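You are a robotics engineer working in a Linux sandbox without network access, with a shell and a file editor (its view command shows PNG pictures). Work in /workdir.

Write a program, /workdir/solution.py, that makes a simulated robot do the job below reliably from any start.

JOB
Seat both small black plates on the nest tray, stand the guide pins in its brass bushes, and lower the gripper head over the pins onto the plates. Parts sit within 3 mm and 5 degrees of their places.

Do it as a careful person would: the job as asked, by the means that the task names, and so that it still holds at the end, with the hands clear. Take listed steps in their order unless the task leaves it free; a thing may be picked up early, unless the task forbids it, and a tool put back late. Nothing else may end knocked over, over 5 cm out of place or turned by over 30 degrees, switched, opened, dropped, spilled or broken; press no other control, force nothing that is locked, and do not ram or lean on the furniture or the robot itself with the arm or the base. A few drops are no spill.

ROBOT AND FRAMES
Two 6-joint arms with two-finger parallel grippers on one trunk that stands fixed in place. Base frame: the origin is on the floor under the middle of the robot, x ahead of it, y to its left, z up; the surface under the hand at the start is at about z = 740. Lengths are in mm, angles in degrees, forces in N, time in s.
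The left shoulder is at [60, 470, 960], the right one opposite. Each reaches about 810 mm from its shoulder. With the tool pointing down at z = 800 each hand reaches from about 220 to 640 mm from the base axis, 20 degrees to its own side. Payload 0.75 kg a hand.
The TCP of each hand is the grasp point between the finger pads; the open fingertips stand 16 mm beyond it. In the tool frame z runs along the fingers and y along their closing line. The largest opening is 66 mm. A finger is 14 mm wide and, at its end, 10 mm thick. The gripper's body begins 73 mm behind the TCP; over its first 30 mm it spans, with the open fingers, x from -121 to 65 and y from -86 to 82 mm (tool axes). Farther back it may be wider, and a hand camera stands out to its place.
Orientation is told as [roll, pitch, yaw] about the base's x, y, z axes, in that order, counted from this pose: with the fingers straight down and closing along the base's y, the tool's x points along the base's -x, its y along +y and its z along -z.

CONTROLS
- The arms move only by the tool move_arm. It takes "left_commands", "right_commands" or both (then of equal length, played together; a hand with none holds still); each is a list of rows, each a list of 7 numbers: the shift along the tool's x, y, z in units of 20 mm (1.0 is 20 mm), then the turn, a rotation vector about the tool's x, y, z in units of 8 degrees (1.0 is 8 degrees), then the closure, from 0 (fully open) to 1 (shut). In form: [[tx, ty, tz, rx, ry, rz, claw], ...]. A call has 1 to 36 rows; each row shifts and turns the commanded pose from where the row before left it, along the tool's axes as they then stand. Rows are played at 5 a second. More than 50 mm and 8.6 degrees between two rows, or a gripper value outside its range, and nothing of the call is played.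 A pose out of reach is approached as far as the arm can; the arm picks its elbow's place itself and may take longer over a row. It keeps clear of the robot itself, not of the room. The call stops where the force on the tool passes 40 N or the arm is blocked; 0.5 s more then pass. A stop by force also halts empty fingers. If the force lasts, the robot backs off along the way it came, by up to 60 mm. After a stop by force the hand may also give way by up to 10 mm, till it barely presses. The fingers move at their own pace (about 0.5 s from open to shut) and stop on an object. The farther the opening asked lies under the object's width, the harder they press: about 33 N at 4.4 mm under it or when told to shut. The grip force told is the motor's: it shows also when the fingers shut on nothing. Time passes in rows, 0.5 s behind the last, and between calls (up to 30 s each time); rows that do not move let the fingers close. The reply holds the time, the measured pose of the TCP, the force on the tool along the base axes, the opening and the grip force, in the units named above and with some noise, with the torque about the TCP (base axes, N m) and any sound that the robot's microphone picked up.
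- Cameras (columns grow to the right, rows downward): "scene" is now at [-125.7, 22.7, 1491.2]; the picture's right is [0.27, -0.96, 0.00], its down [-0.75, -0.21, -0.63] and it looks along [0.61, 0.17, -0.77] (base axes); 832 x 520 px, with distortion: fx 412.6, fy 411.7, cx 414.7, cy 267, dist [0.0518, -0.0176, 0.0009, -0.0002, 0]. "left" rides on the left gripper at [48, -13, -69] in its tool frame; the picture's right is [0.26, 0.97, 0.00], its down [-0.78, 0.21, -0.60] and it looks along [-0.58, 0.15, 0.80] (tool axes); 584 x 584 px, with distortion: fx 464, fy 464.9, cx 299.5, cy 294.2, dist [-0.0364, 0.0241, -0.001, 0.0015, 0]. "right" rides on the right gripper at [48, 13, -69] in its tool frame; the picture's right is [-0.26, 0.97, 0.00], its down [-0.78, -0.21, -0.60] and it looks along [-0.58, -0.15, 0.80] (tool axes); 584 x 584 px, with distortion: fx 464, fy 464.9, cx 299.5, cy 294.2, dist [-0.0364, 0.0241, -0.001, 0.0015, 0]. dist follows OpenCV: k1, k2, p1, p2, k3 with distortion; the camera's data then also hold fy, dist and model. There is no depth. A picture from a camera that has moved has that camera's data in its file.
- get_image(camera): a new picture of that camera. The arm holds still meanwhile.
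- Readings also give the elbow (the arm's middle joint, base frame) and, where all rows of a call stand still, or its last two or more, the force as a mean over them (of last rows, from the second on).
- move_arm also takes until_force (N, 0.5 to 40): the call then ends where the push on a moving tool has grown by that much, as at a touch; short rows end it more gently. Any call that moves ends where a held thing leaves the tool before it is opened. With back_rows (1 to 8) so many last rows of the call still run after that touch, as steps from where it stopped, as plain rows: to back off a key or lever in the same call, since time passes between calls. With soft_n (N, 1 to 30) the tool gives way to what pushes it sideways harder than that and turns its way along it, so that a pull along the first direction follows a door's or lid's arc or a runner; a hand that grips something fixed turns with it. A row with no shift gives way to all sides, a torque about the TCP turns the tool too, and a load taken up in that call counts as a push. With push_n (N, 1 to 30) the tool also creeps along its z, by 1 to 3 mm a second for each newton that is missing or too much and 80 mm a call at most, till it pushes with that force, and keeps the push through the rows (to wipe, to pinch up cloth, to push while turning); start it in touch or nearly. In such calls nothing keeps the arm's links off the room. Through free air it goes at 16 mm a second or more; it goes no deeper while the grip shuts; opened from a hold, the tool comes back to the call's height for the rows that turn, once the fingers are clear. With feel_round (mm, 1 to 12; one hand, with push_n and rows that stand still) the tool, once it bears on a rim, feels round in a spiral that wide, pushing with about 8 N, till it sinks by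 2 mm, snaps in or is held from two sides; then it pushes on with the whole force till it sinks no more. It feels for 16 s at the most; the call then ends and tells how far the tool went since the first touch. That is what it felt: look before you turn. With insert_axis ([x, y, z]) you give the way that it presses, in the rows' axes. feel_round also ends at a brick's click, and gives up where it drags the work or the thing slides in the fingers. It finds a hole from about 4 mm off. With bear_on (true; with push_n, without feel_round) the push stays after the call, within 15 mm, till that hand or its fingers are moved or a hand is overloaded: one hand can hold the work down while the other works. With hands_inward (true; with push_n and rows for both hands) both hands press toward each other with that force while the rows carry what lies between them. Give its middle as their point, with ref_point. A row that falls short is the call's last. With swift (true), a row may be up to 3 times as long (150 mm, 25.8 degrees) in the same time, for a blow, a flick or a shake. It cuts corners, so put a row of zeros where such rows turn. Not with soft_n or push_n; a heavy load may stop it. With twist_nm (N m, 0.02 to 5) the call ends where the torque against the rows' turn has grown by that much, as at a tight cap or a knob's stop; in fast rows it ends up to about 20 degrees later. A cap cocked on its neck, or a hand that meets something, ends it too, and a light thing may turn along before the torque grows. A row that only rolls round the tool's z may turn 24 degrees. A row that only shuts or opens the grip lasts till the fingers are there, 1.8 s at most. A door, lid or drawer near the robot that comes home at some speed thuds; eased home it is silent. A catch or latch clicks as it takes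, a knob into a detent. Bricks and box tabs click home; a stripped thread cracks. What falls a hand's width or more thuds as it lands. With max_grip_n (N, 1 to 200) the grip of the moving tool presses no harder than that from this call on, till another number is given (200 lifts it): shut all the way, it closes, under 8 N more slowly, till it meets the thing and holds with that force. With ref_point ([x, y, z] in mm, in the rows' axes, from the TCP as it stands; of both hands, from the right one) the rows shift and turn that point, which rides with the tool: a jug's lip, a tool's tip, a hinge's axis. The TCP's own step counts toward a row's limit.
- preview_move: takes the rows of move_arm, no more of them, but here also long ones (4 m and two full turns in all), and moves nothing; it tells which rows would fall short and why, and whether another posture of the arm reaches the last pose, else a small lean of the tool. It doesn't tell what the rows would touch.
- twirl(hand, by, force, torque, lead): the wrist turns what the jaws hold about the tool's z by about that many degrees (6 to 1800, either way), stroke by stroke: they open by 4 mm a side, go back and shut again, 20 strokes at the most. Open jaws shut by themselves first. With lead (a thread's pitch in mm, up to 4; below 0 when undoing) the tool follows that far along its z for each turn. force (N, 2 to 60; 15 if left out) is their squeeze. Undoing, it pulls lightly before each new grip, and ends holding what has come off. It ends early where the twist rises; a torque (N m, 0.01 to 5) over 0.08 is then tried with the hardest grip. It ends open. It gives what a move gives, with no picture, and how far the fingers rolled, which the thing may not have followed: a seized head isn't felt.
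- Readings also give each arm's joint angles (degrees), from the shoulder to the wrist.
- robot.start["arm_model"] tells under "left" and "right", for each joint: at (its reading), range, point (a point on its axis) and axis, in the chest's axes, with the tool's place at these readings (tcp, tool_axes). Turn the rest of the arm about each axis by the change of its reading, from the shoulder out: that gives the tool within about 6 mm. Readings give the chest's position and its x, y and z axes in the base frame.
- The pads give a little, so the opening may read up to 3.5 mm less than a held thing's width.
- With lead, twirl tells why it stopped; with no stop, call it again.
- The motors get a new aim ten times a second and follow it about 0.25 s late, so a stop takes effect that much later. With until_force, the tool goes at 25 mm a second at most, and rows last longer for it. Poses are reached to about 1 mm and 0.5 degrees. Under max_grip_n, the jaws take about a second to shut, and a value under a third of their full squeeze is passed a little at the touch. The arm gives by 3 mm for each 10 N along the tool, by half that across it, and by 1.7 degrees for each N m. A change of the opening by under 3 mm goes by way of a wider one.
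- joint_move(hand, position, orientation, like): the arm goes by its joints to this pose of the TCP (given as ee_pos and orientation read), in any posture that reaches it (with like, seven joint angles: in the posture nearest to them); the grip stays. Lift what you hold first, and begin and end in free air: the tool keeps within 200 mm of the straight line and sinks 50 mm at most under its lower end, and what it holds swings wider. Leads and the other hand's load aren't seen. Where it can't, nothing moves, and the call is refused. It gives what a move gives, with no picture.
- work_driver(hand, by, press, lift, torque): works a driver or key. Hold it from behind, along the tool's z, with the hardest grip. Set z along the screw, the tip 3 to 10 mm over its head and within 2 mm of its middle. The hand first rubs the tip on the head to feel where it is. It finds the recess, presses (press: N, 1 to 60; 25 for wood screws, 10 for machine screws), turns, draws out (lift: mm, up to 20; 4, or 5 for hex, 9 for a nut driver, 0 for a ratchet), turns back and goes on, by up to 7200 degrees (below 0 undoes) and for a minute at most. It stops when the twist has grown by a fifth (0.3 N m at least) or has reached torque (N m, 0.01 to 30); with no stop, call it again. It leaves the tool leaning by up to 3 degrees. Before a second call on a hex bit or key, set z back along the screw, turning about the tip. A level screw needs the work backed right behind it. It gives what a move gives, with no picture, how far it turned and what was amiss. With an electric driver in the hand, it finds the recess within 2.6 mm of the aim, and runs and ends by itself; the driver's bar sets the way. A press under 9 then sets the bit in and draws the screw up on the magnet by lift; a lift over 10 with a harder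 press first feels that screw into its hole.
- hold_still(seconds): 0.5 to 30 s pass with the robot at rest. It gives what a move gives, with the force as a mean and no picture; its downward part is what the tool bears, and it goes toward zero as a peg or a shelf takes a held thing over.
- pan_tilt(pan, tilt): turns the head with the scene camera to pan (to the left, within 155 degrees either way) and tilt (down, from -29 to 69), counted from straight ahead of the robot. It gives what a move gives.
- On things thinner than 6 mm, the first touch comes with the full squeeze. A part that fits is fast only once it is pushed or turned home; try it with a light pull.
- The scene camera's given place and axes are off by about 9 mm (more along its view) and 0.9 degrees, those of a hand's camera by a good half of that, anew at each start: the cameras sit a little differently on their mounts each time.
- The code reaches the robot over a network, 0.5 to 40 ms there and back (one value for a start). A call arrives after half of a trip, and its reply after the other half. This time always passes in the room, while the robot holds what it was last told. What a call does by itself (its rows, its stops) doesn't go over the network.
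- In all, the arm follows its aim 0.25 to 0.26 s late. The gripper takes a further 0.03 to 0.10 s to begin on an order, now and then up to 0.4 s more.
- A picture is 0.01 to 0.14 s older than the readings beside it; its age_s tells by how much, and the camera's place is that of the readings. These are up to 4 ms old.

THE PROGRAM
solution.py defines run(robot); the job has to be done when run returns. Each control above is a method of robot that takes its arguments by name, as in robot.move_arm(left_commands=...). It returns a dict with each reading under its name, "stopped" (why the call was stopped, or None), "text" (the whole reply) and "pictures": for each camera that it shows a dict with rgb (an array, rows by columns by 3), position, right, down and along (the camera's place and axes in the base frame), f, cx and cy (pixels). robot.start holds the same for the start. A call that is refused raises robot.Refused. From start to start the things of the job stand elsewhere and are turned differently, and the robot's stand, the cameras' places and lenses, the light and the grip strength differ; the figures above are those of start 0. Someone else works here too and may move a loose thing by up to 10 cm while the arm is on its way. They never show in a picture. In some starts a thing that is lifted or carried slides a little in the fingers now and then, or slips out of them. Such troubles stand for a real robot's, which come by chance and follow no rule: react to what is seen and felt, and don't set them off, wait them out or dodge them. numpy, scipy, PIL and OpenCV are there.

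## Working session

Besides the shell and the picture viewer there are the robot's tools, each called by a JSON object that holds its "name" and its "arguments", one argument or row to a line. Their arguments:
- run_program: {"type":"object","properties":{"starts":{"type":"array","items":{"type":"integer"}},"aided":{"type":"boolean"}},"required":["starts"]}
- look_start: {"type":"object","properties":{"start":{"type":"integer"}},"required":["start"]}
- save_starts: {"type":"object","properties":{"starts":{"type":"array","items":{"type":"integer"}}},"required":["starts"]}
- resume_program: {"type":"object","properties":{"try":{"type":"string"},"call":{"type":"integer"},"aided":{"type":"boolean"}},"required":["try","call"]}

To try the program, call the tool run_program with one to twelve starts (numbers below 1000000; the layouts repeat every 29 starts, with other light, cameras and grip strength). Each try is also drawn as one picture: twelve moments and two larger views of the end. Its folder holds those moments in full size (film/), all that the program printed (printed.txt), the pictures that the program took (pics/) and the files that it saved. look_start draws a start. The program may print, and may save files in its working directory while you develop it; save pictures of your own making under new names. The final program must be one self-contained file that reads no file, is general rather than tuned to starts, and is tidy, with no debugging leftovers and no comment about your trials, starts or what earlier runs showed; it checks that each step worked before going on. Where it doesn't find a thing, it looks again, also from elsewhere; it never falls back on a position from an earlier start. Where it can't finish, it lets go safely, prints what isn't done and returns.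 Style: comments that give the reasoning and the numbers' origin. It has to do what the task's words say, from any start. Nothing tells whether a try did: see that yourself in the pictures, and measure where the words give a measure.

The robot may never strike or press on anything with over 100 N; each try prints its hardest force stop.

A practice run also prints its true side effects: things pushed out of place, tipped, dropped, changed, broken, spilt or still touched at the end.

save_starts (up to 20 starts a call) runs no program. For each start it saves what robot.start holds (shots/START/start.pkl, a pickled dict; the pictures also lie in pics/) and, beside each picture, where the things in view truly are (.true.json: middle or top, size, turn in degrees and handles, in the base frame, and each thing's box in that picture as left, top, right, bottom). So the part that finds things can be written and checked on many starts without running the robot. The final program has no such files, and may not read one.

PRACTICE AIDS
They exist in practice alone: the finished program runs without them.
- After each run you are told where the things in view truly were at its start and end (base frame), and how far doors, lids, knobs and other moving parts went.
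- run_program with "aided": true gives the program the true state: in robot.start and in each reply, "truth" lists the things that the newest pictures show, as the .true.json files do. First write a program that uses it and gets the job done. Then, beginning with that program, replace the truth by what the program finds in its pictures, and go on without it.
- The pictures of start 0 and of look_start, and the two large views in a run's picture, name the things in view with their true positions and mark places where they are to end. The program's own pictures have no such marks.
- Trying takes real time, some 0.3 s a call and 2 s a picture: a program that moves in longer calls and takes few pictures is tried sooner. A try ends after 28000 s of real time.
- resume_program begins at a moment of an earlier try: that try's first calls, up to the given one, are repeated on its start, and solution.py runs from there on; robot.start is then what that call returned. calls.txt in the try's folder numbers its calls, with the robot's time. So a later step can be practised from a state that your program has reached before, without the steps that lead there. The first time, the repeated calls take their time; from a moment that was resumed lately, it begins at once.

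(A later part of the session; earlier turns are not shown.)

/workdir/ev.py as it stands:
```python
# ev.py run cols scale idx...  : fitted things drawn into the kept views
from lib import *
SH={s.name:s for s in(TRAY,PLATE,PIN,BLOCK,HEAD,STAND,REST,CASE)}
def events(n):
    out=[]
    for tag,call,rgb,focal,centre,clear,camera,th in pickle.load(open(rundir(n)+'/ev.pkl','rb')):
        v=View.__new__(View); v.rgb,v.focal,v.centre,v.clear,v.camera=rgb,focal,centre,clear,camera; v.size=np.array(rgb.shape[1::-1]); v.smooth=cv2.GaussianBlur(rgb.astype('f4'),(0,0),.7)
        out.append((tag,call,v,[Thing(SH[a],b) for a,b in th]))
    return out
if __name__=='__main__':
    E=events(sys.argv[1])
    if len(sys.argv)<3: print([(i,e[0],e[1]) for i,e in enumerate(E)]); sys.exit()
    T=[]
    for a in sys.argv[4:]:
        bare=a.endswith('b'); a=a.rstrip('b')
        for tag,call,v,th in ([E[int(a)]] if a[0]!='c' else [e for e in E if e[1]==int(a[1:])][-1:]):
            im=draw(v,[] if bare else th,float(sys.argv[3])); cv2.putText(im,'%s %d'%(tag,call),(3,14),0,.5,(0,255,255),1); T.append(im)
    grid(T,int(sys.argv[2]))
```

```bash
cd /workdir && cat src/50_job.py src/dev_rec.py; cat lib.py; cat sub.py; cat lg.sh rs.sh
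```

```text
# ---------------------------------------------------------------- picking up and putting down

# How far over its place a part is lined up: just clear of the boss, the bush or the pins' tops.
# The head has 3 mm of play on the pins, so it is lined up once more before it lands.
ENTRY = {PLATE: (7.0,), PIN: (25.0,), HEAD: (42.0, 6.0)}
# How much higher it arrives, since it may have slid down in the fingers on the way.
SPARE = {PLATE: 12.0, PIN: 25.0, HEAD: 22.0}
# How far it may be from its place when it is let go, and how far afterwards: sideways, in height and in tilt.
# A plate that isn't over its boss rides 1 mm high or more; a pin or the head that has entered slides on by itself.
ENTERED = {PLATE: (1.3, 0.7), PIN: (3.5, 8.0), HEAD: (1.5, 4.0)}
SEATED = {PLATE: (1.6, 1.2, 1.2), PIN: (2.8, 5.0, 3.5), HEAD: (2.4, 2.5, 2.0)}
# How far round a part that has landed on a rim feels for its place.
FEEL = {PLATE: 4.0, PIN: 9.0, HEAD: 5.0}
MOST_STEPS = 60  # the job takes ten without troubles


def sits(thing, goal):
    """Whether a part is in the place goal, whichever way round."""
    sideways, height, tilt = SEATED[thing.shape]
    off = thing.middle - carry(goal, thing.shape.middle)
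    axis = 2 if thing.shape is PIN else 0
    return (np.linalg.norm(off[:2]) < sideways and abs(off[2]) < height and abs(thing.pose[2, 2]) > np.cos(np.radians(tilt))
            and abs(thing.pose[:3, axis] @ goal[:3, axis]) > np.cos(np.radians(4)))


def squared(T):
    """A thing's pose in the tool frame, turned about the TCP till it lies flat against the pads."""
    across = max([*T[:3, :3].T, *-T[:3, :3].T], key=lambda axis: axis[1])
    return turn(unit(np.cross(across, (0, 1, 0))) * angle(across, np.array([0, 1, 0]))) @ T


class Job(Cell):
    """Brings the parts to their places."""

    def __init__(self, robot):
        super().__init__(robot)
        self.busy, self.plan, self.stuck = self.arms["left"], None, 0

    def goals(self, shape):
        return [self.tray.pose @ place for place in PLACES[shape]]

    def placed(self, thing):
        return any(sits(thing, goal) for goal in self.goals(thing.shape))

    def vacant(self, shape):
        return [goal for goal in self.goals(shape) if not any(sits(thing, goal) for thing in self.of(shape))]

    def in_the_way(self, thing, T):
        """A part that would lie on the thing, or in it, at the pose T; else None."""
        points = carry(T, thing.shape.cloud)
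        for other in [other for shape in PLACES for other in self.of(shape) if other is not thing]:
            if not self.placed(other):
                top = Relief([other]).under(points, 0)
                if (top > np.maximum(points[:, 2].max() + 3, TABLE + 1)).any() or (
                        T is not thing.pose and (top > np.maximum(points[:, 2] + 3, TABLE + 1)).any()):
                    return other
            elif other.shape is HEAD and np.linalg.norm(points.mean(0) - self.tray.middle) < 110:
                return other
        return None

    def choose(self, shape):
        """The next thing to take for this step of the job, and the stance for it. Sets the plan."""
        loose, goals = [thing for thing in self.of(shape) if not self.placed(thing)], self.vacant(shape)
        if not loose:
            raise GiveUp("a %s can't be found" % shape.name)
        snap(self)  # DEV
        plans = {(thing, i): Plan(shape, goal, self.arms.values(), self.others(thing), self.tray)
                 for thing in loose for i, goal in enumerate(goals)}
        blocked = {(thing, i): self.in_the_way(thing, thing.pose) or self.in_the_way(thing, goals[i]) for thing, i in plans}
        costs = {move: min(plan.pick(move[0].pose, regrip=False)[0], 3 * REGRIP) for move, plan in plans.items()}

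        def urgency(move):
            """Pair things and places for the least cost in all. The harder goes first, while the tray is free to regrip on."""
            rest = sum(cost for other, cost in costs.items() if other[0] is not move[0] and other[1] != move[1])
            return round(costs[move] + rest, 3), -costs[move]

        for thing, i in sorted([move for move in plans if not blocked[move]], key=urgency):
            self.plan = plans[thing, i]
            cost, pick = self.plan.pick(thing.pose)
            note('PLAN', shape.name, i, cost, pick and (pick.arm.side, round(pick.grip.width), round(angle((pick.pose @ pick.grip.pose)[:3, 2], -UP)), pick.opening))  # DEV
            if pick:
                return thing, pick
        for thing in filter(None, blocked.values()):
            self.plan = Plan(thing.shape, self.goals(thing.shape)[0], self.arms.values(), self.others(thing), self.tray)
            self.plan.direct = False
            pick = self.plan.pick(thing.pose)[1]
            note('CLEAR', thing.shape.name, bool(pick))  # DEV
            if pick:
                return thing, pick
        for thing in loose:  # it may have been seen wrongly, so seek it anew
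            self.things.remove(thing)
            self.look_round(self.nearest_arm(thing.middle), thing.middle)
        self.stuck += 1
        raise (GiveUp if self.stuck > 2 else Mishap)("no hand can bring the %s to its place" % shape.name)

    def sight(self, arm, thing, T):
        """The thing as the hand sees it near the pose T. That also makes up for the arm's error in this posture."""
        view = self.picture(arm)
        seen = refine(Thing(thing.shape, T), [view], (16, 8, 4, 2), (3, 3, 1.5, 1.5, 1.5, 3), self.others(thing))
        keep('hover', view, [seen]); note('hover', thing.shape.name, seen.score, seen.support, 'moved', seen.middle - carry(T, thing.shape.middle), truth(thing.shape.name, seen.middle))  # DEV
        if seen.score < FAIR_SCORE[thing.shape]:
            raise Mishap("the %s is no longer where it was" % thing.shape.name)
        return seen

    def pick(self, thing, stance):
        """Take a thing up, unless it turns out to lie otherwise than the stance was made for."""
        arm, grip, shape = stance.arm, stance.grip, thing.shape
        self.busy = arm
        arm.open(stance.opening)
        self.travel(arm, stance.pose @ grip.pose @ shift(0, 0, -grip.approach))
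        seen = self.sight(arm, thing, stance.pose)
        tool = seen.pose @ grip.pose
        if gap(tool, stance.pose @ grip.pose)[0] > 6:
            thing.pose = grounded(seen).pose
            return
        near = tool @ shift(0, 0, -grip.overlap)
        arm.line(near)
        arm.settle(near, tolerance=1.2, tries=4)
        free = arm.line(tool, step=5, until_force=TOUCH)
        if free and (arm.tool[2, 3] > tool[2, 3] + 1 or np.linalg.norm(arm.miss(arm.q, tool, (0, 0, 0))) > 1.5):
            arm.correct(tool, (0, 0, 0), until_force=TOUCH)
        note('down', arm.miss(arm.q, tool, (0, 0, 0)) / MISS_WEIGHTS, arm.force)  # DEV
        try:
            seen = self.sight(arm, thing, seen.pose)  # someone may have moved it meanwhile
            off = arm.tool[:3, 3] - (seen.pose @ grip.pose)[:3, 3]
            if np.linalg.norm(off) < 7 and off[2] < 3.5:
                arm.open(0)
            note('shut', arm.width, off, arm.force)  # DEV
            if not grip.width - (12 if grip.rough else 4) < arm.width < grip.width + 2.5 or arm.width < 5:
                raise Mishap("the fingers didn't get hold of the %s" % shape.name)
        except Mishap:
            arm.open(stance.opening)
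            arm.withdraw(grip.approach)
            raise
        self.things.remove(thing)
        arm.load, arm.holding = Thing(shape, inverse(arm.tool) @ seen.pose), arm.width
        arm.load.pose[1, 3] -= (arm.load.pose @ grip.pose)[1, 3]  # the pads have brought it to their middle
        arm.lift(arm.tool[2, 3] + LIFT)

    def check_load(self, arm):
        """Measure how the load lies in the fingers, as it may have slid. Returns the view."""
        view = self.picture(arm)
        if arm.lost():
            raise Mishap("the %s slipped out of the fingers" % arm.load.shape.name)
        own = view.at(arm.mount)
        own.uncover()
        hand, shape = [Thing(fingers(arm.width)[0], np.eye(4))], arm.load.shape

        # A pin's edges are too faint to overrule the pose that it was gripped in, so only slight changes are followed.
        def fitted(T):
            spread = (2, 0.5, 3, 1, 2, 1) if shape is PIN else (4, 0.8, 4, 1.5, 5, 1.5)
            return refine(Thing(shape, T), [own], (24, 12, 6, 3), spread, hand)

        seen = fitted(arm.load.pose)
        first = seen.score  # DEV
        if seen.score < (0.4 if shape is PIN else max(arm.load.score - 0.06, FAIR_SCORE[shape] + 0.1)):
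            down = unit(arm.tool[2, :3] * (-1, 0, -1))
            guesses = [shift(slide * down) @ shift(0, 0, 8) @ turn(0, tilt, 0) @ shift(0, 0, -8) @ T
                       for T in (arm.load.pose, squared(arm.load.pose)) for tilt in (0, 10, -10, 22, -22, 36, -36)
                       for slide in ((0, 6) if shape is PLATE else (0, 8, 16, 26, 38))]
            best = max(map(fitted, guesses), key=lambda thing: thing.score)
            seen = best if best.score > seen.score + 0.04 else seen
        keep('held', own, [seen]); note('held', first, seen.score, seen.support, 'w', arm.width, numbers(seen.pose @ inverse(arm.load.pose)), carry(arm.tool, seen.middle), truth(seen.shape.name, carry(arm.tool, seen.middle)))  # DEV
        arm.load = seen
        return view

    def deliver(self, arm):
        """Carry the load to its goal or to a spot for a new grip, as it now lies in the fingers."""
        self.check_load(arm)
        shape = arm.load.shape
        rough = arm.load.score < FAIR_SCORE[shape] or shape is not PIN and gap(arm.load.pose, squared(arm.load.pose))[1] > 5
        stance = self.plan.put((arm, Grip(shape, inverse(arm.load.pose), arm.width + 2, rough=rough)), drops=(0, 4))
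        if stance is None:
            self.set_down(arm)
            raise Mishap("the %s couldn't be brought to its place as it was held" % shape.name)
        note('PUT', stance.final, stance.cost, stance.opening, carry(stance.pose, shape.middle) - self.tray.pose[:3, 3])  # DEV
        heights = ENTRY[shape] if stance.final else (8.0,)
        above = shift((heights[0] + SPARE[shape]) * UP) @ stance.pose @ stance.grip.pose
        self.travel(arm, above)
        for _ in range(3):
            view = self.check_load(arm)
            if max(gap(arm.load.pose @ stance.grip.pose, np.eye(4))) > 5:
                return
            goal = self.tray_error(view, [Thing(shape, arm.tool @ arm.load.pose)]) @ stance.pose
            if self.lower(arm, goal, heights, stance.final):
                return self.release(arm, stance)
            arm.lift(above[2, 3])
        self.plan.direct = False
        raise Mishap("the %s doesn't go in" % shape.name)

    def tray_error(self, view, also=()):
        """What turns a true pose near the tray into the one at which this view has it."""
        tray = refine(self.tray, [view], (12, 6, 3, 2), (1.5, 1.5, 1.5, 0.3, 0.3, 0.3), self.things + list(also))
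        keep('tray', view, [tray, *also]); note('tray', tray.score, tray.support, numbers(inverse(self.tray.pose) @ tray.pose))  # DEV
        return tray.pose @ inverse(self.tray.pose) if tray.score > 0.6 and tray.support > 50 else np.eye(4)

    def lower(self, arm, goal, heights, final):
        """Let the load down onto a pose, lining it up at these heights. Returns whether it has got there."""
        shape, tool = arm.load.shape, goal @ inverse(arm.load.pose)
        ends = carry(arm.load.pose, [(0, 0, 0), (0, 0, PIN_LENGTH if shape is PIN else 0)])
        foot = min(ends, key=lambda end: carry(tool, end)[2])
        sideways, height = ENTERED[shape] if final else (np.inf, 8.0)
        arm.line(shift(heights[0] * UP) @ tool, step=10)
        for begin, end in [*zip(heights, heights[1:])] + [(heights[-1], -3.0)] * 3:
            arm.settle(shift(begin * UP) @ tool, foot)
            note('near', arm.miss(arm.q, tool, foot) / MISS_WEIGHTS, arm.force)  # DEV
            arm.sink(shift(end * UP) @ tool, foot)
            off = carry(arm.tool, foot) - carry(tool, foot)
            aside, enough = np.linalg.norm(off[:2]), end + 6 if end > 0 else height
            note('down', arm.miss(arm.q, tool, foot) / MISS_WEIGHTS, arm.force)  # DEV
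            if final and off[2] > enough and aside < sideways and not arm.lost():  # in line, yet on a rim
                arm.feel(FEEL[shape])
                off = carry(arm.tool, foot) - carry(tool, foot)
                aside = np.linalg.norm(off[:2]) - FEEL[shape] / 2
                note('FELT', arm.miss(arm.q, tool, foot) / MISS_WEIGHTS, arm.force)  # DEV
            if arm.lost() or off[2] > enough and (aside < sideways or end > 0):
                return False
            if end < 0 and aside < sideways:
                return True
        return False

    def release(self, arm, stance):
        """Let go, back away, and see where the thing has come to rest."""
        shape = arm.load.shape
        arm.open(stance.opening)
        arm.load = None
        self.things.append(Thing(shape, stance.pose))
        arm.withdraw(stance.grip.approach)
        view = self.picture(arm)
        thing, view = self.things[-1], view.at(inverse(self.tray_error(view)) @ view.camera)
        seen = refine(thing, [view], (16, 8, 4, 2), (2, 2, 3, 1.5, 1.5, 3), self.others(thing))
        keep('after', view, [seen]); note('after', seen.score, seen.support, seen.middle - thing.middle, 'tilt', angle(seen.pose[:3, 2], stance.pose[:3, 2]), sits(seen, stance.pose), truth(shape.name, seen.middle))  # DEV
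        if not (stance.final and sits(seen, stance.pose)):
            thing.pose = grounded(seen).pose
        if seen.score < FAIR_SCORE[shape]:
            raise Mishap("the %s isn't where it was put" % shape.name)

    def set_down(self, arm):
        """Put the load down just as it is held: on the nearest free part of the bench, or else where it is."""
        relief = self.relief()
        low = shift(0, 0, TABLE - carry(arm.tool, arm.cloud)[:, 2].min()) @ arm.tool
        spots = [shift(*(spot - low[:3, 3])[:2]) @ low for spot in self.tray.middle + lattice((-30, -260, 0), (260, 160, 0), 20)]
        for T in sorted(spots, key=lambda T: gap(T, low)[0]):
            if relief.clearance(carry(T, arm.cloud), 20) > -0.5 and all(arm.solve(shift(z * UP) @ T) is not None for z in (0, 30)):
                self.travel(arm, shift(30 * UP) @ T)
                break
        height = relief.clearance(carry(arm.tool, arm.cloud), 0)
        arm.line(shift(-(height + 4) * UP) @ arm.tool, step=4, until_force=TOUCH)
        arm.open(min(arm.width + 16, OPENING))
        arm.load = None
        arm.withdraw(60)

    def recover(self):
        arm = self.busy
        arm.rest()
        if arm.lost():
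            arm.load = None
        if arm.load:
            arm.lift(arm.tool[2, 3] + 20)
        else:
            spot = arm.tool[:3, 3]
            arm.lift(spot[2] + 20)
            arm.open(OPENING)
            self.look_round(arm, spot)

    def undone(self):
        return [shape for shape in PLACES if self.vacant(shape)]

    def work(self):
        """Do the steps in their order, each time the first that isn't done, till a last look finds all in place."""
        trouble, troubles = False, collections.Counter()
        for _ in range(MOST_STEPS):
            try:
                if trouble:
                    self.recover()
                    trouble = False
                if self.busy.load:
                    self.deliver(self.busy)
                elif self.undone():
                    self.pick(*self.choose(self.undone()[0]))
                else:
                    self.busy.open(OPENING)
                    self.look_round(self.busy, self.tray.middle)
                    if not self.undone():
                        return
            except (Mishap, self.robot.Refused) as mishap:
                print("Trouble: %s." % mishap)
                note('MISHAP', str(mishap))  # DEV
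                trouble = True
                troubles[str(mishap)] += 1
                if troubles[str(mishap)] > 6:
                    break
        raise GiveUp("too much has gone wrong")

    def clear_away(self):
        """Set down what is still held, and take the hands out of the way."""
        if self.busy.load:
            self.set_down(self.busy)
        for arm in self.arms.values():
            self.travel(arm, PARKED[arm.side])


def run(robot):
    job = Job(robot)
    try:
        for arm in job.arms.values():
            arm.swing(arm.solve(PARKED[arm.side]))
        job.find_tray()
        job.search(job.calibrate())
        job.work()
        print("The plates are seated, the pins stand in the bushes, and the head rests on the plates.")
    except (GiveUp, Mishap, robot.Refused) as reason:
        undone = job.undone() if job.tray else PLACES
        print("Stopped because %s. Not in place: %s." % (reason, ", ".join(shape.name for shape in undone)))
    try:
        if job.tray:
            job.clear_away()
    except (Mishap, robot.Refused) as reason:
        print("The hands aren't parked: %s." % reason)


# ---- DEV ONLY
import pickle as _pickle, time as _time, traceback as _tb
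np.set_printoptions(suppress=True,precision=1,linewidth=170)
_R=[None]; _EV=[]; _CELL=[]
_init=Cell.__init__
def _i(s,*a): _init(s,*a); _CELL.append(s)
Cell.__init__=_i
def note(*a):
    with open('log.txt','a') as f: print('[%d]'%(len(_R[0].log)-1 if _R[0] else 0),*[('%.2f'%x if isinstance(x,(float,np.floating)) else x) for x in a],file=f)
def keep(tag,view,things):
    "remember a view with the things fitted in it"
    _EV.append((tag,len(_R[0].log)-1,view.rgb,view.focal,view.centre,view.clear,view.camera,[(t.shape.name,t.pose) for t in things]))
_SN=[]
def snap(c): _SN.append((len(_R[0].log)-1,c.tray.pose,[(t.shape.name,t.pose) for t in c.things]))
def truth(name,near):
    for n,k,r in _R[0].log[::-1]:
        if 'truth' in r and (n=='get_image'):
            c=[t for t in r['truth'] if name in t['name'] and t['name']!='pin block' and 'centre' in t]
            if not c: return None
            t=min(c,key=lambda t:np.linalg.norm(np.array(t['centre'])-near)); return t['centre'],t['yaw'],t['tilt']
class Rec:
    def __init__(s,robot): s.r=robot; s.start=robot.start; s.Refused=robot.Refused; s.log=[('start',{},robot.start)]
    def __getattr__(s,n):
        def f(**k):
            r=getattr(s.r,n)(**k); s.log.append((n,k,r))
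            if r.get('stopped'): note('STOPPED',r['stopped'][11:75])
            return r
        return f
_run=run
def run(robot):
    r=_R[0]=Rec(robot)
    try: _run(r)
    except Exception: note('CRASH',_tb.format_exc()); print('CRASH',_tb.format_exc()[-150:])
    if _CELL and _CELL[0].tray: _pickle.dump((_CELL[0].tray.pose,{s:a.errors for s,a in _CELL[0].arms.items()}),open('cal.pkl','wb'))
    _pickle.dump(r.log,open('rec.pkl','wb')); _pickle.dump(_EV,open('ev.pkl','wb')); _pickle.dump(_SN,open('snap.pkl','wb'))
    print('calls',len(r.log),'pics',sum(l[0]=='get_image' for l in r.log),'cpu',round(_time.process_time()))
import glob,pickle,sys
for _f in sorted(glob.glob('/workdir/src/[0-9]*.py')): exec(compile(open(_f).read(),_f,'exec'))
np.set_printoptions(suppress=True,precision=2,linewidth=190)
def load(n): return pickle.load(open(glob.glob(f'/workdir/runs/{int(n):03d}_*/rec.pkl')[0],'rb'))
def rq(r,h): return np.delete(np.array(r[h+'_joint angles'],float),2)
def grid(T,cols,out='/workdir/v/a.png'):
    H=max(t.shape[0] for t in T);W=max(t.shape[1] for t in T)
    T=[np.pad(t,((0,H-t.shape[0]),(0,W-t.shape[1]),(0,0))) for t in T]
    while len(T)%cols: T.append(T[0]*0)
    cv2.imwrite(out,np.vstack([np.hstack(T[i:i+cols]) for i in range(0,len(T),cols)]))
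def pics(n):
    "list of (camera, shot, last reply, truth)"
    out=[];L=load(n);last=L[0][2]
    for name,k,r in L[1:]:
        if name=='get_image': out.append((k['camera'],r['pictures'][k['camera']],last,r.get('truth')))
        elif 'left_ee_pos' in r: last=r
    return out
def given(shot): return pose(Rotation.from_matrix(np.array([shot['right'],shot['down'],shot['along']]).T).as_matrix(),shot['position'])
def draw(view,things,s=1.5,crop=None,mask=False,others=True):
    im=view.rgb[...,::-1].copy()
    if mask: im[view.clear==0,2]=120
    im=cv2.resize(im,None,fx=s,fy=s,interpolation=cv2.INTER_CUBIC); A=[]
    for t in things:
        P,uv,n,off,cl=view.match(t.shape,inverse(view.camera)@t.pose,2.0,[o for o in things if o is not t] if others else ()); A+=list(uv); off=np.where(cl>0,abs(off),9).min(1)
        for p,o in zip(uv,off): cv2.circle(im,tuple(np.round(((p+.5)*s-.5)*16).astype(int)),int(12+s*3),(0,0,255) if abs(o)<1 else (255,255,0),-1,cv2.LINE_AA,4)
    if crop and len(A):
        a=np.maximum(np.min(A,0)-crop,0)*s;b=(np.max(A,0)+crop)*s; im=im[int(a[1]):int(b[1]),int(a[0]):int(b[0])]
    return im
import os
def rundir(n):
    n=str(n); return glob.glob('/workdir/runs/%03d_start%s'%(int(n.split('.')[0]),n.split('.')[1] if '.' in n else '*'))[0]
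def load(n): return pickle.load(open(rundir(n)+'/rec.pkl','rb'))
class Fake:
    def __init__(s,start): s.start=start
def views_of(n,cell):
    V=[]; tr={}
    for t in load(n)[0][2].get('truth',[]): tr[(t['name'],tuple(t['centre']))]=t
    for cam,shot,r,truth in pics(n):
        for t in truth or []: tr[(t['name'],tuple(t['centre']))]=t
        if cam=='scene': cell.scene=View(shot,given(shot)); continue
        v=View(shot,np.eye(4)); v.arm=cell.arms[cam]; v.reading=rq(r,cam); v.width=r[cam+'_gripper_width']; V.append(cell.aim(v))
    return V,list(tr.values())
def survey(n):
    "cell with the run's calibration, its hand views, truth"
    L=load(n); cell=Cell(Fake(L[0][2])); tp,A=pickle.load(open(rundir(n)+'/cal.pkl','rb')); cell.tray=Thing(TRAY,tp)
    for s,a in cell.arms.items(): a.tune(A[s])
    return (cell,*views_of(n,cell))
def savecal(cell,f='cal.pkl'): pickle.dump((cell.tray.pose,{s:a.errors for s,a in cell.arms.items()}),open(f,'wb'))
SETS=['12.0']+['13.%d'%s for s in(1,9,10,12,13,20,23,24,26)]
SHAPES={s.name:s for s in (TRAY,PLATE,PIN,HEAD,BLOCK,CASE,REST,STAND)}
def state(n,call):
    "job as it was at the last snapshot up to a call"
    L=load(n); job=Job(Fake(L[0][2])); tp,A=pickle.load(open(rundir(n)+'/cal.pkl','rb'))
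    for s,a in job.arms.items(): a.tune(A[s])
    c,tp,TH=[s for s in pickle.load(open(rundir(n)+'/snap.pkl','rb')) if s[0]<=call][-1]
    job.tray=Thing(TRAY,tp); job.things=[Thing(SHAPES[k],T) for k,T in TH]; return job
def note(*a):
    if os.environ.get('V'): print(*a)
def keep(*a): pass
def snap(*a): pass
def truth(*a): pass
def views_between(n,job,a,b):
    L=load(n); V=[]
    for c in range(a,b+1):
        name,k,r=L[c]
        if name=='get_image' and k['camera']!='scene':
            cam=k['camera']; v=View(r['pictures'][cam],np.eye(4)); v.arm=job.arms[cam]; v.reading=rq(L[c-1][2],cam); v.width=L[c-1][2][cam+'_gripper_width']; V.append(job.aim(v))
    return V
def sub(f,a,b,n=1):
    f='/workdir/src/'+f.replace('.py','')+'.py' if '/' not in f else f
    s=open(f).read(); assert s.count(a)>=1,(f,a); open(f,'w').write(s.replace(a,b) if n==0 else s.replace(a,b,n))
def between(f,a,b,new):
    f='/workdir/src/'+f.replace('.py','')+'.py' if '/' not in f else f
    s=open(f).read(); i=s.index(a); j=s.index(b,i) if b else len(s); open(f,'w').write(s[:i]+new+s[j:])
#!/bin/bash
# lg.sh run.start [pattern to keep]
d=$(printf "runs/%03d_start%s" ${1%.*} ${1#*.})
if [ -n "$2" ]; then grep -E "$2" $d/log.txt | cut -c1-${W:-170}; else grep -v "check\|home?\|found\|STOPPED\|tray" $d/log.txt | cut -c1-${W:-170}; fi
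#!/bin/bash
# rs.sh run.start call [extra.py] : build solution that resumes from a snapshot
echo "RESUME=('$1',$2)" > /tmp/_r.py; shift; shift
./build.sh /tmp/_r.py resume_tail.py "$@"
```

```bash
cd /workdir; ls runs | tail -50; cat resume_tail.py exp_drop.py
```

```text
013_start13
013_start20
013_start23
013_start24
013_start26
013_start9
014_start25
014_start26
015_start4
016_start4
017_start4
018_start4
019_start4
020_start4
021_start21
021_start4
021_start5
022_start17
022_start4
023_start0
023_start1
023_start2
023_start3
023_start5
023_start6
024_start0
024_start11
024_start12
024_start6
024_start7
024_start8
025_start0
026_start13
026_start14
026_start15
026_start16
026_start17
026_start7
027_start18
027_start19
027_start20
027_start21
027_start22
027_start23
027_start24
027_start4
028_start10
028_start25
028_start26
028_start27


# ---- DEV resume harness
import pickle as _pk, glob as _gl
def resumed(robot):
    d=_gl.glob('/workdir/runs/%03d_start%s'%(int(RESUME[0].split('.')[0]),RESUME[0].split('.')[1]))[0]
    job=Job(robot); tp,A=_pk.load(open(d+'/cal.pkl','rb'))
    for s,a in job.arms.items(): a.tune(A[s]); a.claw=float(np.clip(1-a.width/OPENING,0,1))
    S={s.name:s for s in (TRAY,PLATE,PIN,HEAD,BLOCK,CASE,REST,STAND)}
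    c,tp,TH=[s for s in _pk.load(open(d+'/snap.pkl','rb')) if s[0]<=RESUME[1]][-1]
    job.tray=Thing(TRAY,tp); job.things=[Thing(S[k],T) for k,T in TH]
    return job
def run(robot):
    job=resumed(robot)
    try:
        job.work(); print('done')
    except (GiveUp,Mishap) as e: print('stopped',e)


# ---- DEV: let go of things on the way now and then
DROPS={'plate':0.35,'pin':0.9,'head':0.4}
_swing=Arm.swing; _rng=[]; _seen=[]; _left={'plate':1,'pin':2,'head':1}
def swing(self,q,step=40.0):
    if not _rng: _rng.append(np.random.default_rng(int(abs(self.robot.start['left_ee_pos'][0])*10)+SEED))
    r=_rng[0]
    if self.load and _left[self.load.shape.name] and gap(self.tool,self.forward(q))[0]>60 and not any(h==self.holding for h in _seen[-1:]):
        _seen.append(self.holding)
        if r.random()<DROPS[self.load.shape.name]:
            _left[self.load.shape.name]-=1
            _swing(self,self.q+(q-self.q)*r.uniform(.1,.9)); note('DROP',self.load.shape.name,carry(self.tool,self.load.middle))
            self.open(min(self.width+8,66)); self.open(0); self.reply['stopped']='dropped'; return False
    return _swing(self,q,step)
Arm.swing=swing
SEED=0
```

```bash
cd /workdir && cat t32.py t47.py t49.py t52.py t53.py; nproc; free -g
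```

```text
from t26 import *
import time
TR=pickle.load(open('truth.pkl','rb'))
print({s.name:len(g) for s,g in GRIPS.items()})
def world(s):
    tr=list(TR[s].values()); TH=true_things(tr); tray=[t for t in TH if t.shape is TRAY][0]; TH.remove(tray)
    for t in tr:
        if t['name'] in('small black plate','gripper head') and t['tilt'] not in(0,90) and not any(np.linalg.norm(o.middle-t['centre'])<5 for o in TH):
            S,dy=SH[t['name']]; C=[]
            for ax in((1,0),(-1,0),(0,1),(0,-1)):
                T=shift(np.array(t['centre']))@turn(0,0,t['yaw']+dy)@turn(*(np.array(ax)*t['tilt']),0)@shift(-S.middle); o=Thing(S,T)
                R=Relief(TH+[tray],furniture(tray)); C.append((abs(np.ptp(o.corners[:,2])-np.ptp(t['foot_top_z']))+abs(R.clearance(carry(T,S.cloud),0))+max(0,-R.clearance(carry(T,S.cloud),0)),o))
            TH.append(min(C,key=lambda c:c[0])[1])
    for t in TH:
        if t.shape is HEAD and s in(9,10,24,26,28): t.pose=t.pose@shift(HEAD.middle)@turn(180,0,0)@shift(-HEAD.middle)
    b=[t for t in TH if t.shape is BLOCK][0]; TH+=[Thing(PIN,b.pose@shift(x,0,5)) for x in(-25,25)]
    return tray,TH
def desc(st):
    T=st.pose@st.grip.pose; q=st.arm.solve(T); return '%s g%.1f lean%d c%.1f'%(st.arm.side[0],st.grip.cost,angle(T[:3,2],-UP),st.cost)
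if __name__=='__main__':
  arms=[Linkage(s) for s in SHOULDER]
  for s in map(int,sys.argv[1:] or range(29)):
    tray,TH=world(s); out=str(s); t0=time.time()
    for S,goals in PLACES.items():
        for t,g in zip([t for t in TH if t.shape is S],goals):
            if os.environ.get('H') and S is not HEAD: t.pose=tray.pose@g; continue
            out+=' |'+S.name[:2]
            P=Plan(S,tray.pose@g,arms,[o for o in TH+[tray] if o is not t],tray)
            for k in range(4):
                c,pick=P.pick(t.pose)
                if not pick: out+=' FAIL'; break
                put=P.put((pick.arm,pick.grip)); done=put.final
                out+=' %s%.0f'%(pick.arm.side[0],c)+('' if done else str((carry(put.pose,S.middle)-tray.pose[:3,3]).astype(int)))+('' if c<8 else '(w%d g%.0f+%.0f)'%(pick.grip.width,pick.grip.cost,pick.cost)); t.pose=put.pose
                if done: break
    print(out,round(time.time()-t0),flush=True)
from t35 import *
job=state(sys.argv[1],int(sys.argv[2])); S=SHAPES[sys.argv[3]]
for t in job.of(S):
    if job.placed(t): continue
    print(t.middle,t.pose[:3,2],t.pose[:3,0],'tray',job.tray.middle); R=job.relief(t)
    for arm in job.arms.values():
        print(arm.side,'pick',dict(Counter(why(arm,g,S,t.pose@m,R) for g in GRIPS[S] for m in SYMMETRIES[S])))
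        for goal in job.vacant(S): print('   put',dict(Counter(why(arm,g,S,goal@m,R) for g in GRIPS[S] for m in SYMMETRIES[S])))
# moments at which the shoulder rose or stalled
from lib import *
for d in sorted(glob.glob('runs/02[3-9]_*')+glob.glob('runs/0[3-9]?_*')):
    if not os.path.exists(d+'/rec.pkl') or not os.path.exists(d+'/cal.pkl'): continue
    L=pickle.load(open(d+'/rec.pkl','rb')); tp,A=pickle.load(open(d+'/cal.pkl','rb')); last=L[0][2]
    arms={s:Linkage(s) for s in A}
    for s in A: arms[s].tune(A[s])
    for i,(n,k,r) in enumerate(L):
        if 'left_ee_pos' not in r or n=='get_image': continue
        for s,a in arms.items():
            if s+'_commands' in k:
                w=last[s+'_gripper_width']; held=k[s+'_commands'][0][6]==1 and 30<w<60 and not 44.6<w<46.5
                q0,q1=rq(last,s)+a.offsets,rq(r,s)+a.offsets; m=a.moment(q0,.44 if held else 0)
                st=r['stopped'] and ('limit' in r['stopped'] or 'block' in r['stopped'])
                if st or (m>1.06 and q0[1]-q1[1]>1.5): print(d[5:],i,s,w,'m %.3f -> %.3f'%(m,a.moment(q1,.44 if held else 0)),q0.round(0),(q1-q0).round(1),len(k[s+'_commands']),'STALL' if st else '')
        last=r
from t35 import *
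job,V,tr=survey('13.9'); job.survey(V); h=job.of(HEAD)[0]; arm=job.arms['left']; R=job.relief(h)
pickle.dump((job.tray.pose,[(t.shape.name,t.pose) for t in job.things],{s:a.errors for s,a in job.arms.items()}),open('/tmp/w9.pkl','wb'))
print(h.middle,h.pose[:3,0],h.pose[:3,2])
for side in (turn(90,0,0),turn(-90,0,0)):
  for along in(79,60):
    for lean in (30,38,45,50,55,-30,-38,-45):
        out=[]
        for skew in(-32,-24,-16,-8,0,8,16,24,32):
            g=Grip(HEAD,shift(0,0,43.8 if along>70 else 37.8)@side@tips_down_to(-along*np.sign(lean),-11,lean,skew),askew(20 if along>70 else 8,skew),0,True)
            w=[why(arm,g,HEAD,h.pose@m,R) for m in SYMMETRIES[HEAD]]; w=[x for x in w if x!='flat']
            out.append(('' if g.fits() else '!')+'/'.join(w))
        if any('reach0' not in o and o.strip('!') for o in out): print(along,lean,out)
from ev import *
job=state('27.23',171); V=views_between('27.23',job,158,330); job.things=[t for t in job.things if not(t.shape is PLATE and t.middle[1]<0)]
best=None
for yaw in(97,): 
  for tl in(15,-15):
    t=Thing(PLATE,shift(422,211,755)@turn(0,0,yaw)@turn(0,tl,0)@shift(-PLATE.middle)); W=showing(t,V); r=refine(t,W,(12,8,4,2),others=job.others(None)); print(tl,r.score,r.support,r.middle,numbers(r.pose)[3:])
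    if best is None or r.score>best.score: best=r
def band(t,v,inset,z):
    P=carry(t.pose,outline(92.3-2*inset,46.2-2*inset,max(6-inset,1),2)[0]+(0,0,z)); u=v.project(P); ok=v.shows(u)
    return v.colours(u[ok][None])[0].mean(1)
def stat(t,v):
    rim=np.max([band(t,v,.6,7.4)],0); face=band(t,v,4,8)
    return np.percentile(rim,[25,50,75]).round(),np.percentile(face,[25,50,75]).round()
for v in showing(best,V,8): print('upset',stat(best,v),agreement(best,[v]))
grid([cv2.resize(draw(v,[best],3,crop=15),None,fx=1,fy=1) for v in showing(best,V,3)],3)
S=[]
for d in sorted(glob.glob('runs/02[4-8]_*/ev.pkl')):
    n='%d.%s'%(int(d[5:8]),d.split('start')[1].split('/')[0])
    for tag,c,v,th in events(n):
        if tag=='hover' and th[0].shape is PLATE and agreement(th[0],[v])[0]>.7:
            a,b=stat(th[0],v); S.append((a[1]-b[1],a[2]-b[1],a[1]/b[1],a[1],b[1],n,c))
S.sort(); print(len(S)); [print(s) for s in S[:10]]; print(np.percentile([s[0] for s in S],[5,25,50,95]))
2
               total        used        free      shared  buff/cache   available
Mem:               3           0           1           0           1           3
Swap:              0           0           0
```

```bash
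cd /workdir && cat top.py; cat t35.py | head -40; W=200 ./lg.sh 27.18 | tail -32; W=200 ./lg.sh 27.19 | tail -22
```

```text
from t32 import *
def top(tray,TH,extra=(),s=1.0,box=(230,830,-330,400),title=''):
    x0,x1,y0,y1=box; im=np.full((int((x1-x0)*s),int((y1-y0)*s),3),255,'u1')
    px=lambda P:np.c_[(y1-P[:,1])*s,(x1-P[:,0])*s].round().astype('i4')
    for b in furniture(tray)[:-3]: cv2.polylines(im,[cv2.convexHull(px(b))],True,(180,180,180))
    for t in [tray]+TH:
        col={'head':(0,0,220),'plate':(0,0,0),'pin':(200,0,0)}.get(t.shape.name,(0,140,0))
        for so in t.shape.solids: cv2.polylines(im,[cv2.convexHull(px(carry(t.pose,so.corners)))],True,col,1,cv2.LINE_AA)
    for sh in SHOULDER.values():
        for r in(600,670,740): cv2.circle(im,tuple(map(int,px(sh[None])[0])),int(r*s),(255,200,150))
    for P,col in extra:
        for p in px(P): cv2.circle(im,tuple(map(int,p)),1,col,-1)
    cv2.putText(im,title,(5,20),0,.7,(0,0,0),2); return im
if __name__=='__main__':
    grid([top(*world(s),s=.9,title=str(s)) for s in map(int,sys.argv[1:])],3)
# why stances fail: t35.py layout shape idx
from t32 import *
from collections import Counter
def why(arm,grip,shape,T,relief):
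    tool=T@grip.pose
    if tool[2,2]>-.3: return 'flat'
    path=[]
    for i,at in enumerate((tool, tool @ shift(0, 0, -grip.approach), shift(LIFT * UP) @ tool, shift(1.5 * LIFT * UP) @ tool)):
        path.append(arm.solve(at))
        if path[-1] is None: return 'reach%d'%i
        if np.abs(path[-1] - path[0]).max() > 50: return 'swing'
    body = min(relief.clearance(arm_points(arm, q, HAND_POINTS), 8) for q in path[:2])
    if body<5: return 'body%d'%grip.width
    return ('ok' if stance(arm,grip,T,relief) else 'fingers')+'%d'%grip.width
if __name__=='__main__':
  arms=[Linkage(s) for s in SHOULDER]
  for a in sys.argv[1:]:
    s,n,i=a.split('.'); tray,TH=world(int(s)); S={'p':PLATE,'i':PIN,'h':HEAD}[n]; t=[t for t in TH if t.shape is S][int(i)]
    R=Relief([o for o in TH+[tray] if o is not t],furniture(tray)); print(a,t.middle,numbers(t.pose)[3:],'tray',tray.middle)
    for arm in arms:
        print('  ',arm.side,'d=%.0f'%np.linalg.norm((t.middle-SHOULDER[arm.side])[:2]),'pick',dict(Counter(why(arm,g,S,t.pose@m,R) for g in GRIPS[S] for m in SYMMETRIES[S])),'put',dict(Counter(why(arm,g,S,tray.pose@PLACES[S][int(i)]@m,R) for g in GRIPS[S] for m in SYMMETRIES[S])))
        P=stances(t.pose,R,[(arm,g) for g in GRIPS[S]]); print('     ',[desc(x) for x in sorted(P.values(),key=lambda x:x.cost+x.grip.cost)[:4]])
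[403] PUT True 0.00 61.60 [-0.  -0.  81.4]
[403] MISHAP the left arm finds no free way
[406] held 0.73 0.73 94 w 43.60 [ 0.  -0.  -0.1 -0.   0.   0. ] [654.5 127.6 852.6] ([646.0, 129.0, 853.0], 86.0, 2)
[406] PUT True 0.00 61.60 [-0.  -0.  81.4]
[406] MISHAP the left arm finds no free way
[409] held 0.74 0.74 94 w 43.60 [-0.  0.  0.  0.  0. -0.] [654.5 127.6 852.6] ([646.0, 129.0, 853.0], 86.0, 2)
[409] PUT True 0.00 61.60 [-0.  -0.  81.4]
[409] MISHAP the left arm finds no free way
[412] held 0.72 0.72 94 w 43.60 [-0.  -0.  -0.1 -0.   0.1 -0. ] [654.5 127.6 852.7] ([646.0, 129.0, 853.0], 86.0, 2)
[412] PUT True 0.00 61.60 [-0.  -0.  81.4]
[412] MISHAP the left arm finds no free way
[415] held 0.67 0.67 93 w 43.60 [ 0.1  0.1 -0.2  0.1  0.   0.1] [654.5 127.5 852.9] ([646.0, 129.0, 853.0], 86.0, 2)
[415] PUT True 0.00 61.60 [-0.  -0.  81.4]
[415] MISHAP the left arm finds no free way
[418] held 0.72 0.72 94 w 43.60 [-0.2 -0.1  0.2 -0.   0.1 -0. ] [654.7 127.5 853.8] ([646.0, 129.0, 853.0], 86.0, 2)
[418] PUT True 0.00 61.60 [-0.  -0.  81.4]
[418] MISHAP the left arm finds no free way
[421] held 0.77 0.77 96 w 43.60 [ 0.2  0.1 -0.2  0.   0.   0.1] [654.7 127.4 854.1] ([646.0, 129.0, 853.0], 86.0, 2)
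[421] PUT True 0.00 61.60 [-0.  -0.  81.4]
[421] MISHAP the left arm finds no free way
[424] held 0.74 0.74 94 w 43.60 [-0.1 -0.   0.  -0.   0.1 -0. ] [654.7 127.4 854. ] ([646.0, 129.0, 853.0], 86.0, 2)
[424] PUT True 0.00 61.60 [-0.  -0.  81.4]
[424] MISHAP the left arm finds no free way
[427] held 0.74 0.74 95 w 43.60 [ 0.   0.1  0.   0.  -0.   0. ] [654.7 127.4 854. ] ([646.0, 129.0, 853.0], 86.0, 2)
[427] PUT True 0.00 61.60 [-0.  -0.  81.4]
[427] MISHAP the left arm finds no free way
[430] held 0.73 0.73 94 w 43.60 [-0.2 -0.1  0.2 -0.   0.  -0. ] [654.7 127.5 853.8] ([646.0, 129.0, 853.0], 86.0, 2)
[430] PUT True 0.00 61.60 [-0.  -0.  81.4]
[430] MISHAP the left arm finds no free way
[433] held 0.75 0.75 95 w 43.60 [-0.1 -0.  -0.  -0.   0.1 -0. ] [654.7 127.5 853.8] ([646.0, 129.0, 853.0], 86.0, 2)
[433] PUT True 0.00 61.60 [-0.  -0.  81.4]
[433] MISHAP the left arm finds no free way
[372] MISHAP the right arm finds no free way
[375] held 0.79 0.79 98 w 39.60 [ 0.  0. -0.  0. -0. -0.] [616.4 -64.5 841.4] ([611.0, -75.0, 842.0], -112.0, 8)
[375] PUT True 1.28 57.60 [-0.  -0.  81.4]
[375] MISHAP the right arm finds no free way
[378] held 0.80 0.80 98 w 39.60 [ 0. -0. -0. -0. -0.  0.] [616.4 -64.5 841.4] ([611.0, -75.0, 842.0], -112.0, 8)
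[378] PUT True 1.28 57.60 [-0.  -0.  81.4]
[378] MISHAP the right arm finds no free way
[381] held 0.77 0.77 98 w 39.60 [-0.  0.  0. -0.  0. -0.] [616.4 -64.5 841.4] ([611.0, -75.0, 842.0], -112.0, 8)
[381] PUT True 1.28 57.60 [-0.  -0.  81.4]
[381] MISHAP the right arm finds no free way
[384] held 0.78 0.78 98 w 39.60 [ 0. -0. -0.  0.  0.  0.] [616.4 -64.5 841.4] ([611.0, -75.0, 842.0], -112.0, 7)
[384] PUT True 1.28 57.60 [-0.  -0.  81.4]
[384] MISHAP the right arm finds no free way
[387] held 0.79 0.79 98 w 39.60 [-0.   0.  -0.   0.  -0.1 -0. ] [616.4 -64.6 841.4] ([611.0, -75.0, 842.0], -112.0, 7)
[387] PUT True 1.28 57.60 [-0.  -0.  81.4]
[387] MISHAP the right arm finds no free way
[390] held 0.81 0.81 98 w 39.60 [ 0.  0. -0.  0. -0. -0.] [616.4 -64.6 841.4] ([611.0, -75.0, 842.0], -112.0, 7)
[390] PUT True 1.28 57.60 [-0.  -0.  81.4]
[390] MISHAP the right arm finds no free way
[393] held 0.80 0.80 98 w 39.60 [-0. -0.  0. -0.  0.  0.] [616.4 -64.5 841.4] ([611.0, -75.0, 843.0], -112.0, 7)
[393] PUT True 1.28 57.60 [-0.  -0.  81.4]
[393] MISHAP the right arm finds no free way
```

```bash
cd /workdir && python top.py 18 19 9 10 13 16 && W=200 ./lg.sh 27.18 | grep -A12 "PLAN head" | head -30;  W=200 ./lg.sh 27.19 | grep -A12 "PLAN head" | head -30
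```

```text
{'plate': 377, 'pin': 29, 'head': 175}
[272] PLAN head 0 9.12 ('left', 44, 45, 60)
[278] hover head 0.83 259 moved [-0.1  0.   0.1] ([664.0, 124.0, 785.0], 86.0, 0)
[283] down [-0.8 -0.9 -0.8 -0.1 -0.1 -0.2] [-7.1  5.4  2.2]
[285] hover head 0.75 83 moved [ 0.5 -0.2 -0.7] ([664.0, 124.0, 785.0], 86.0, 0)
[286] shut 43.70 [-1.  -1.1  0.6] [-6.6  5.4  1.4]
[291] held 0.21 0.48 92 w 43.60 [-21.5  -0.2  15.3   1.    4.   -0. ] [655.4 130.5 803. ] ([649.0, 128.0, 811.0], 86.0, 3)
[291] PUT False 6.47 61.60 [96.  96.  45.4]
[291] MISHAP the left arm finds no free way
[298] held 0.60 0.60 88 w 43.60 [ 3.2 -0.  -5.8 -0.9  0.3 -0.2] [651.8 131.4 824.5] ([645.0, 131.0, 825.0], 86.0, 5)
[298] PUT False 6.47 61.60 [96.  96.  45.4]
[298] MISHAP the left arm finds no free way
[303] held 0.66 0.66 94 w 43.60 [-0.2 -0.1  0.1 -1.   0.2 -0.7] [651.8 131.3 828.8] ([643.0, 132.0, 829.0], 86.0, 5)
[303] PUT True 0.00 61.60 [-0.  -0.  81.4]
[224] PLAN head 0 12.26 ('right', 40, 44, 56)
[230] hover head 0.88 181 moved [-0.6 -0.3 -1.1] ([620.0, -69.0, 785.0], -111.0, 0)
[237] down [-0.2 -0.9 -2.1 -0.2 -0.1 -0.1] [0.7 0.9 0.5]
[239] hover head 0.66 96 moved [-0.7  0.4 -0.5] ([620.0, -69.0, 785.0], -111.0, 0)
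[240] shut 39.60 [ 0.6 -1.4 -1.6] [ 1.1 -0.6  4.6]
[246] held 0.77 0.77 94 w 39.60 [ 0.5 -0.1  0.   0.1  1.5  0.4] [613.1 -67.3 818.2] ([607.0, -77.0, 819.0], -111.0, 9)
[246] PUT True 1.28 57.60 [-0.  -0.  81.4]
[246] MISHAP the right arm finds no free way
[249] held 0.77 0.77 96 w 39.60 [-0.  -0.   0.  -0.   0.1  0. ] [613.3 -67.1 819.4] ([608.0, -77.0, 821.0], -111.0, 9)
[249] PUT True 1.28 57.60 [-0.  -0.  81.4]
[249] MISHAP the right arm finds no free way
[252] held 0.76 0.76 94 w 39.60 [ 0.   0.  -0.   0.  -0.1 -0. ] [613.3 -67.2 820. ] ([608.0, -77.0, 822.0], -111.0, 9)
[252] PUT True 1.28 57.60 [-0.  -0.  81.4]
```

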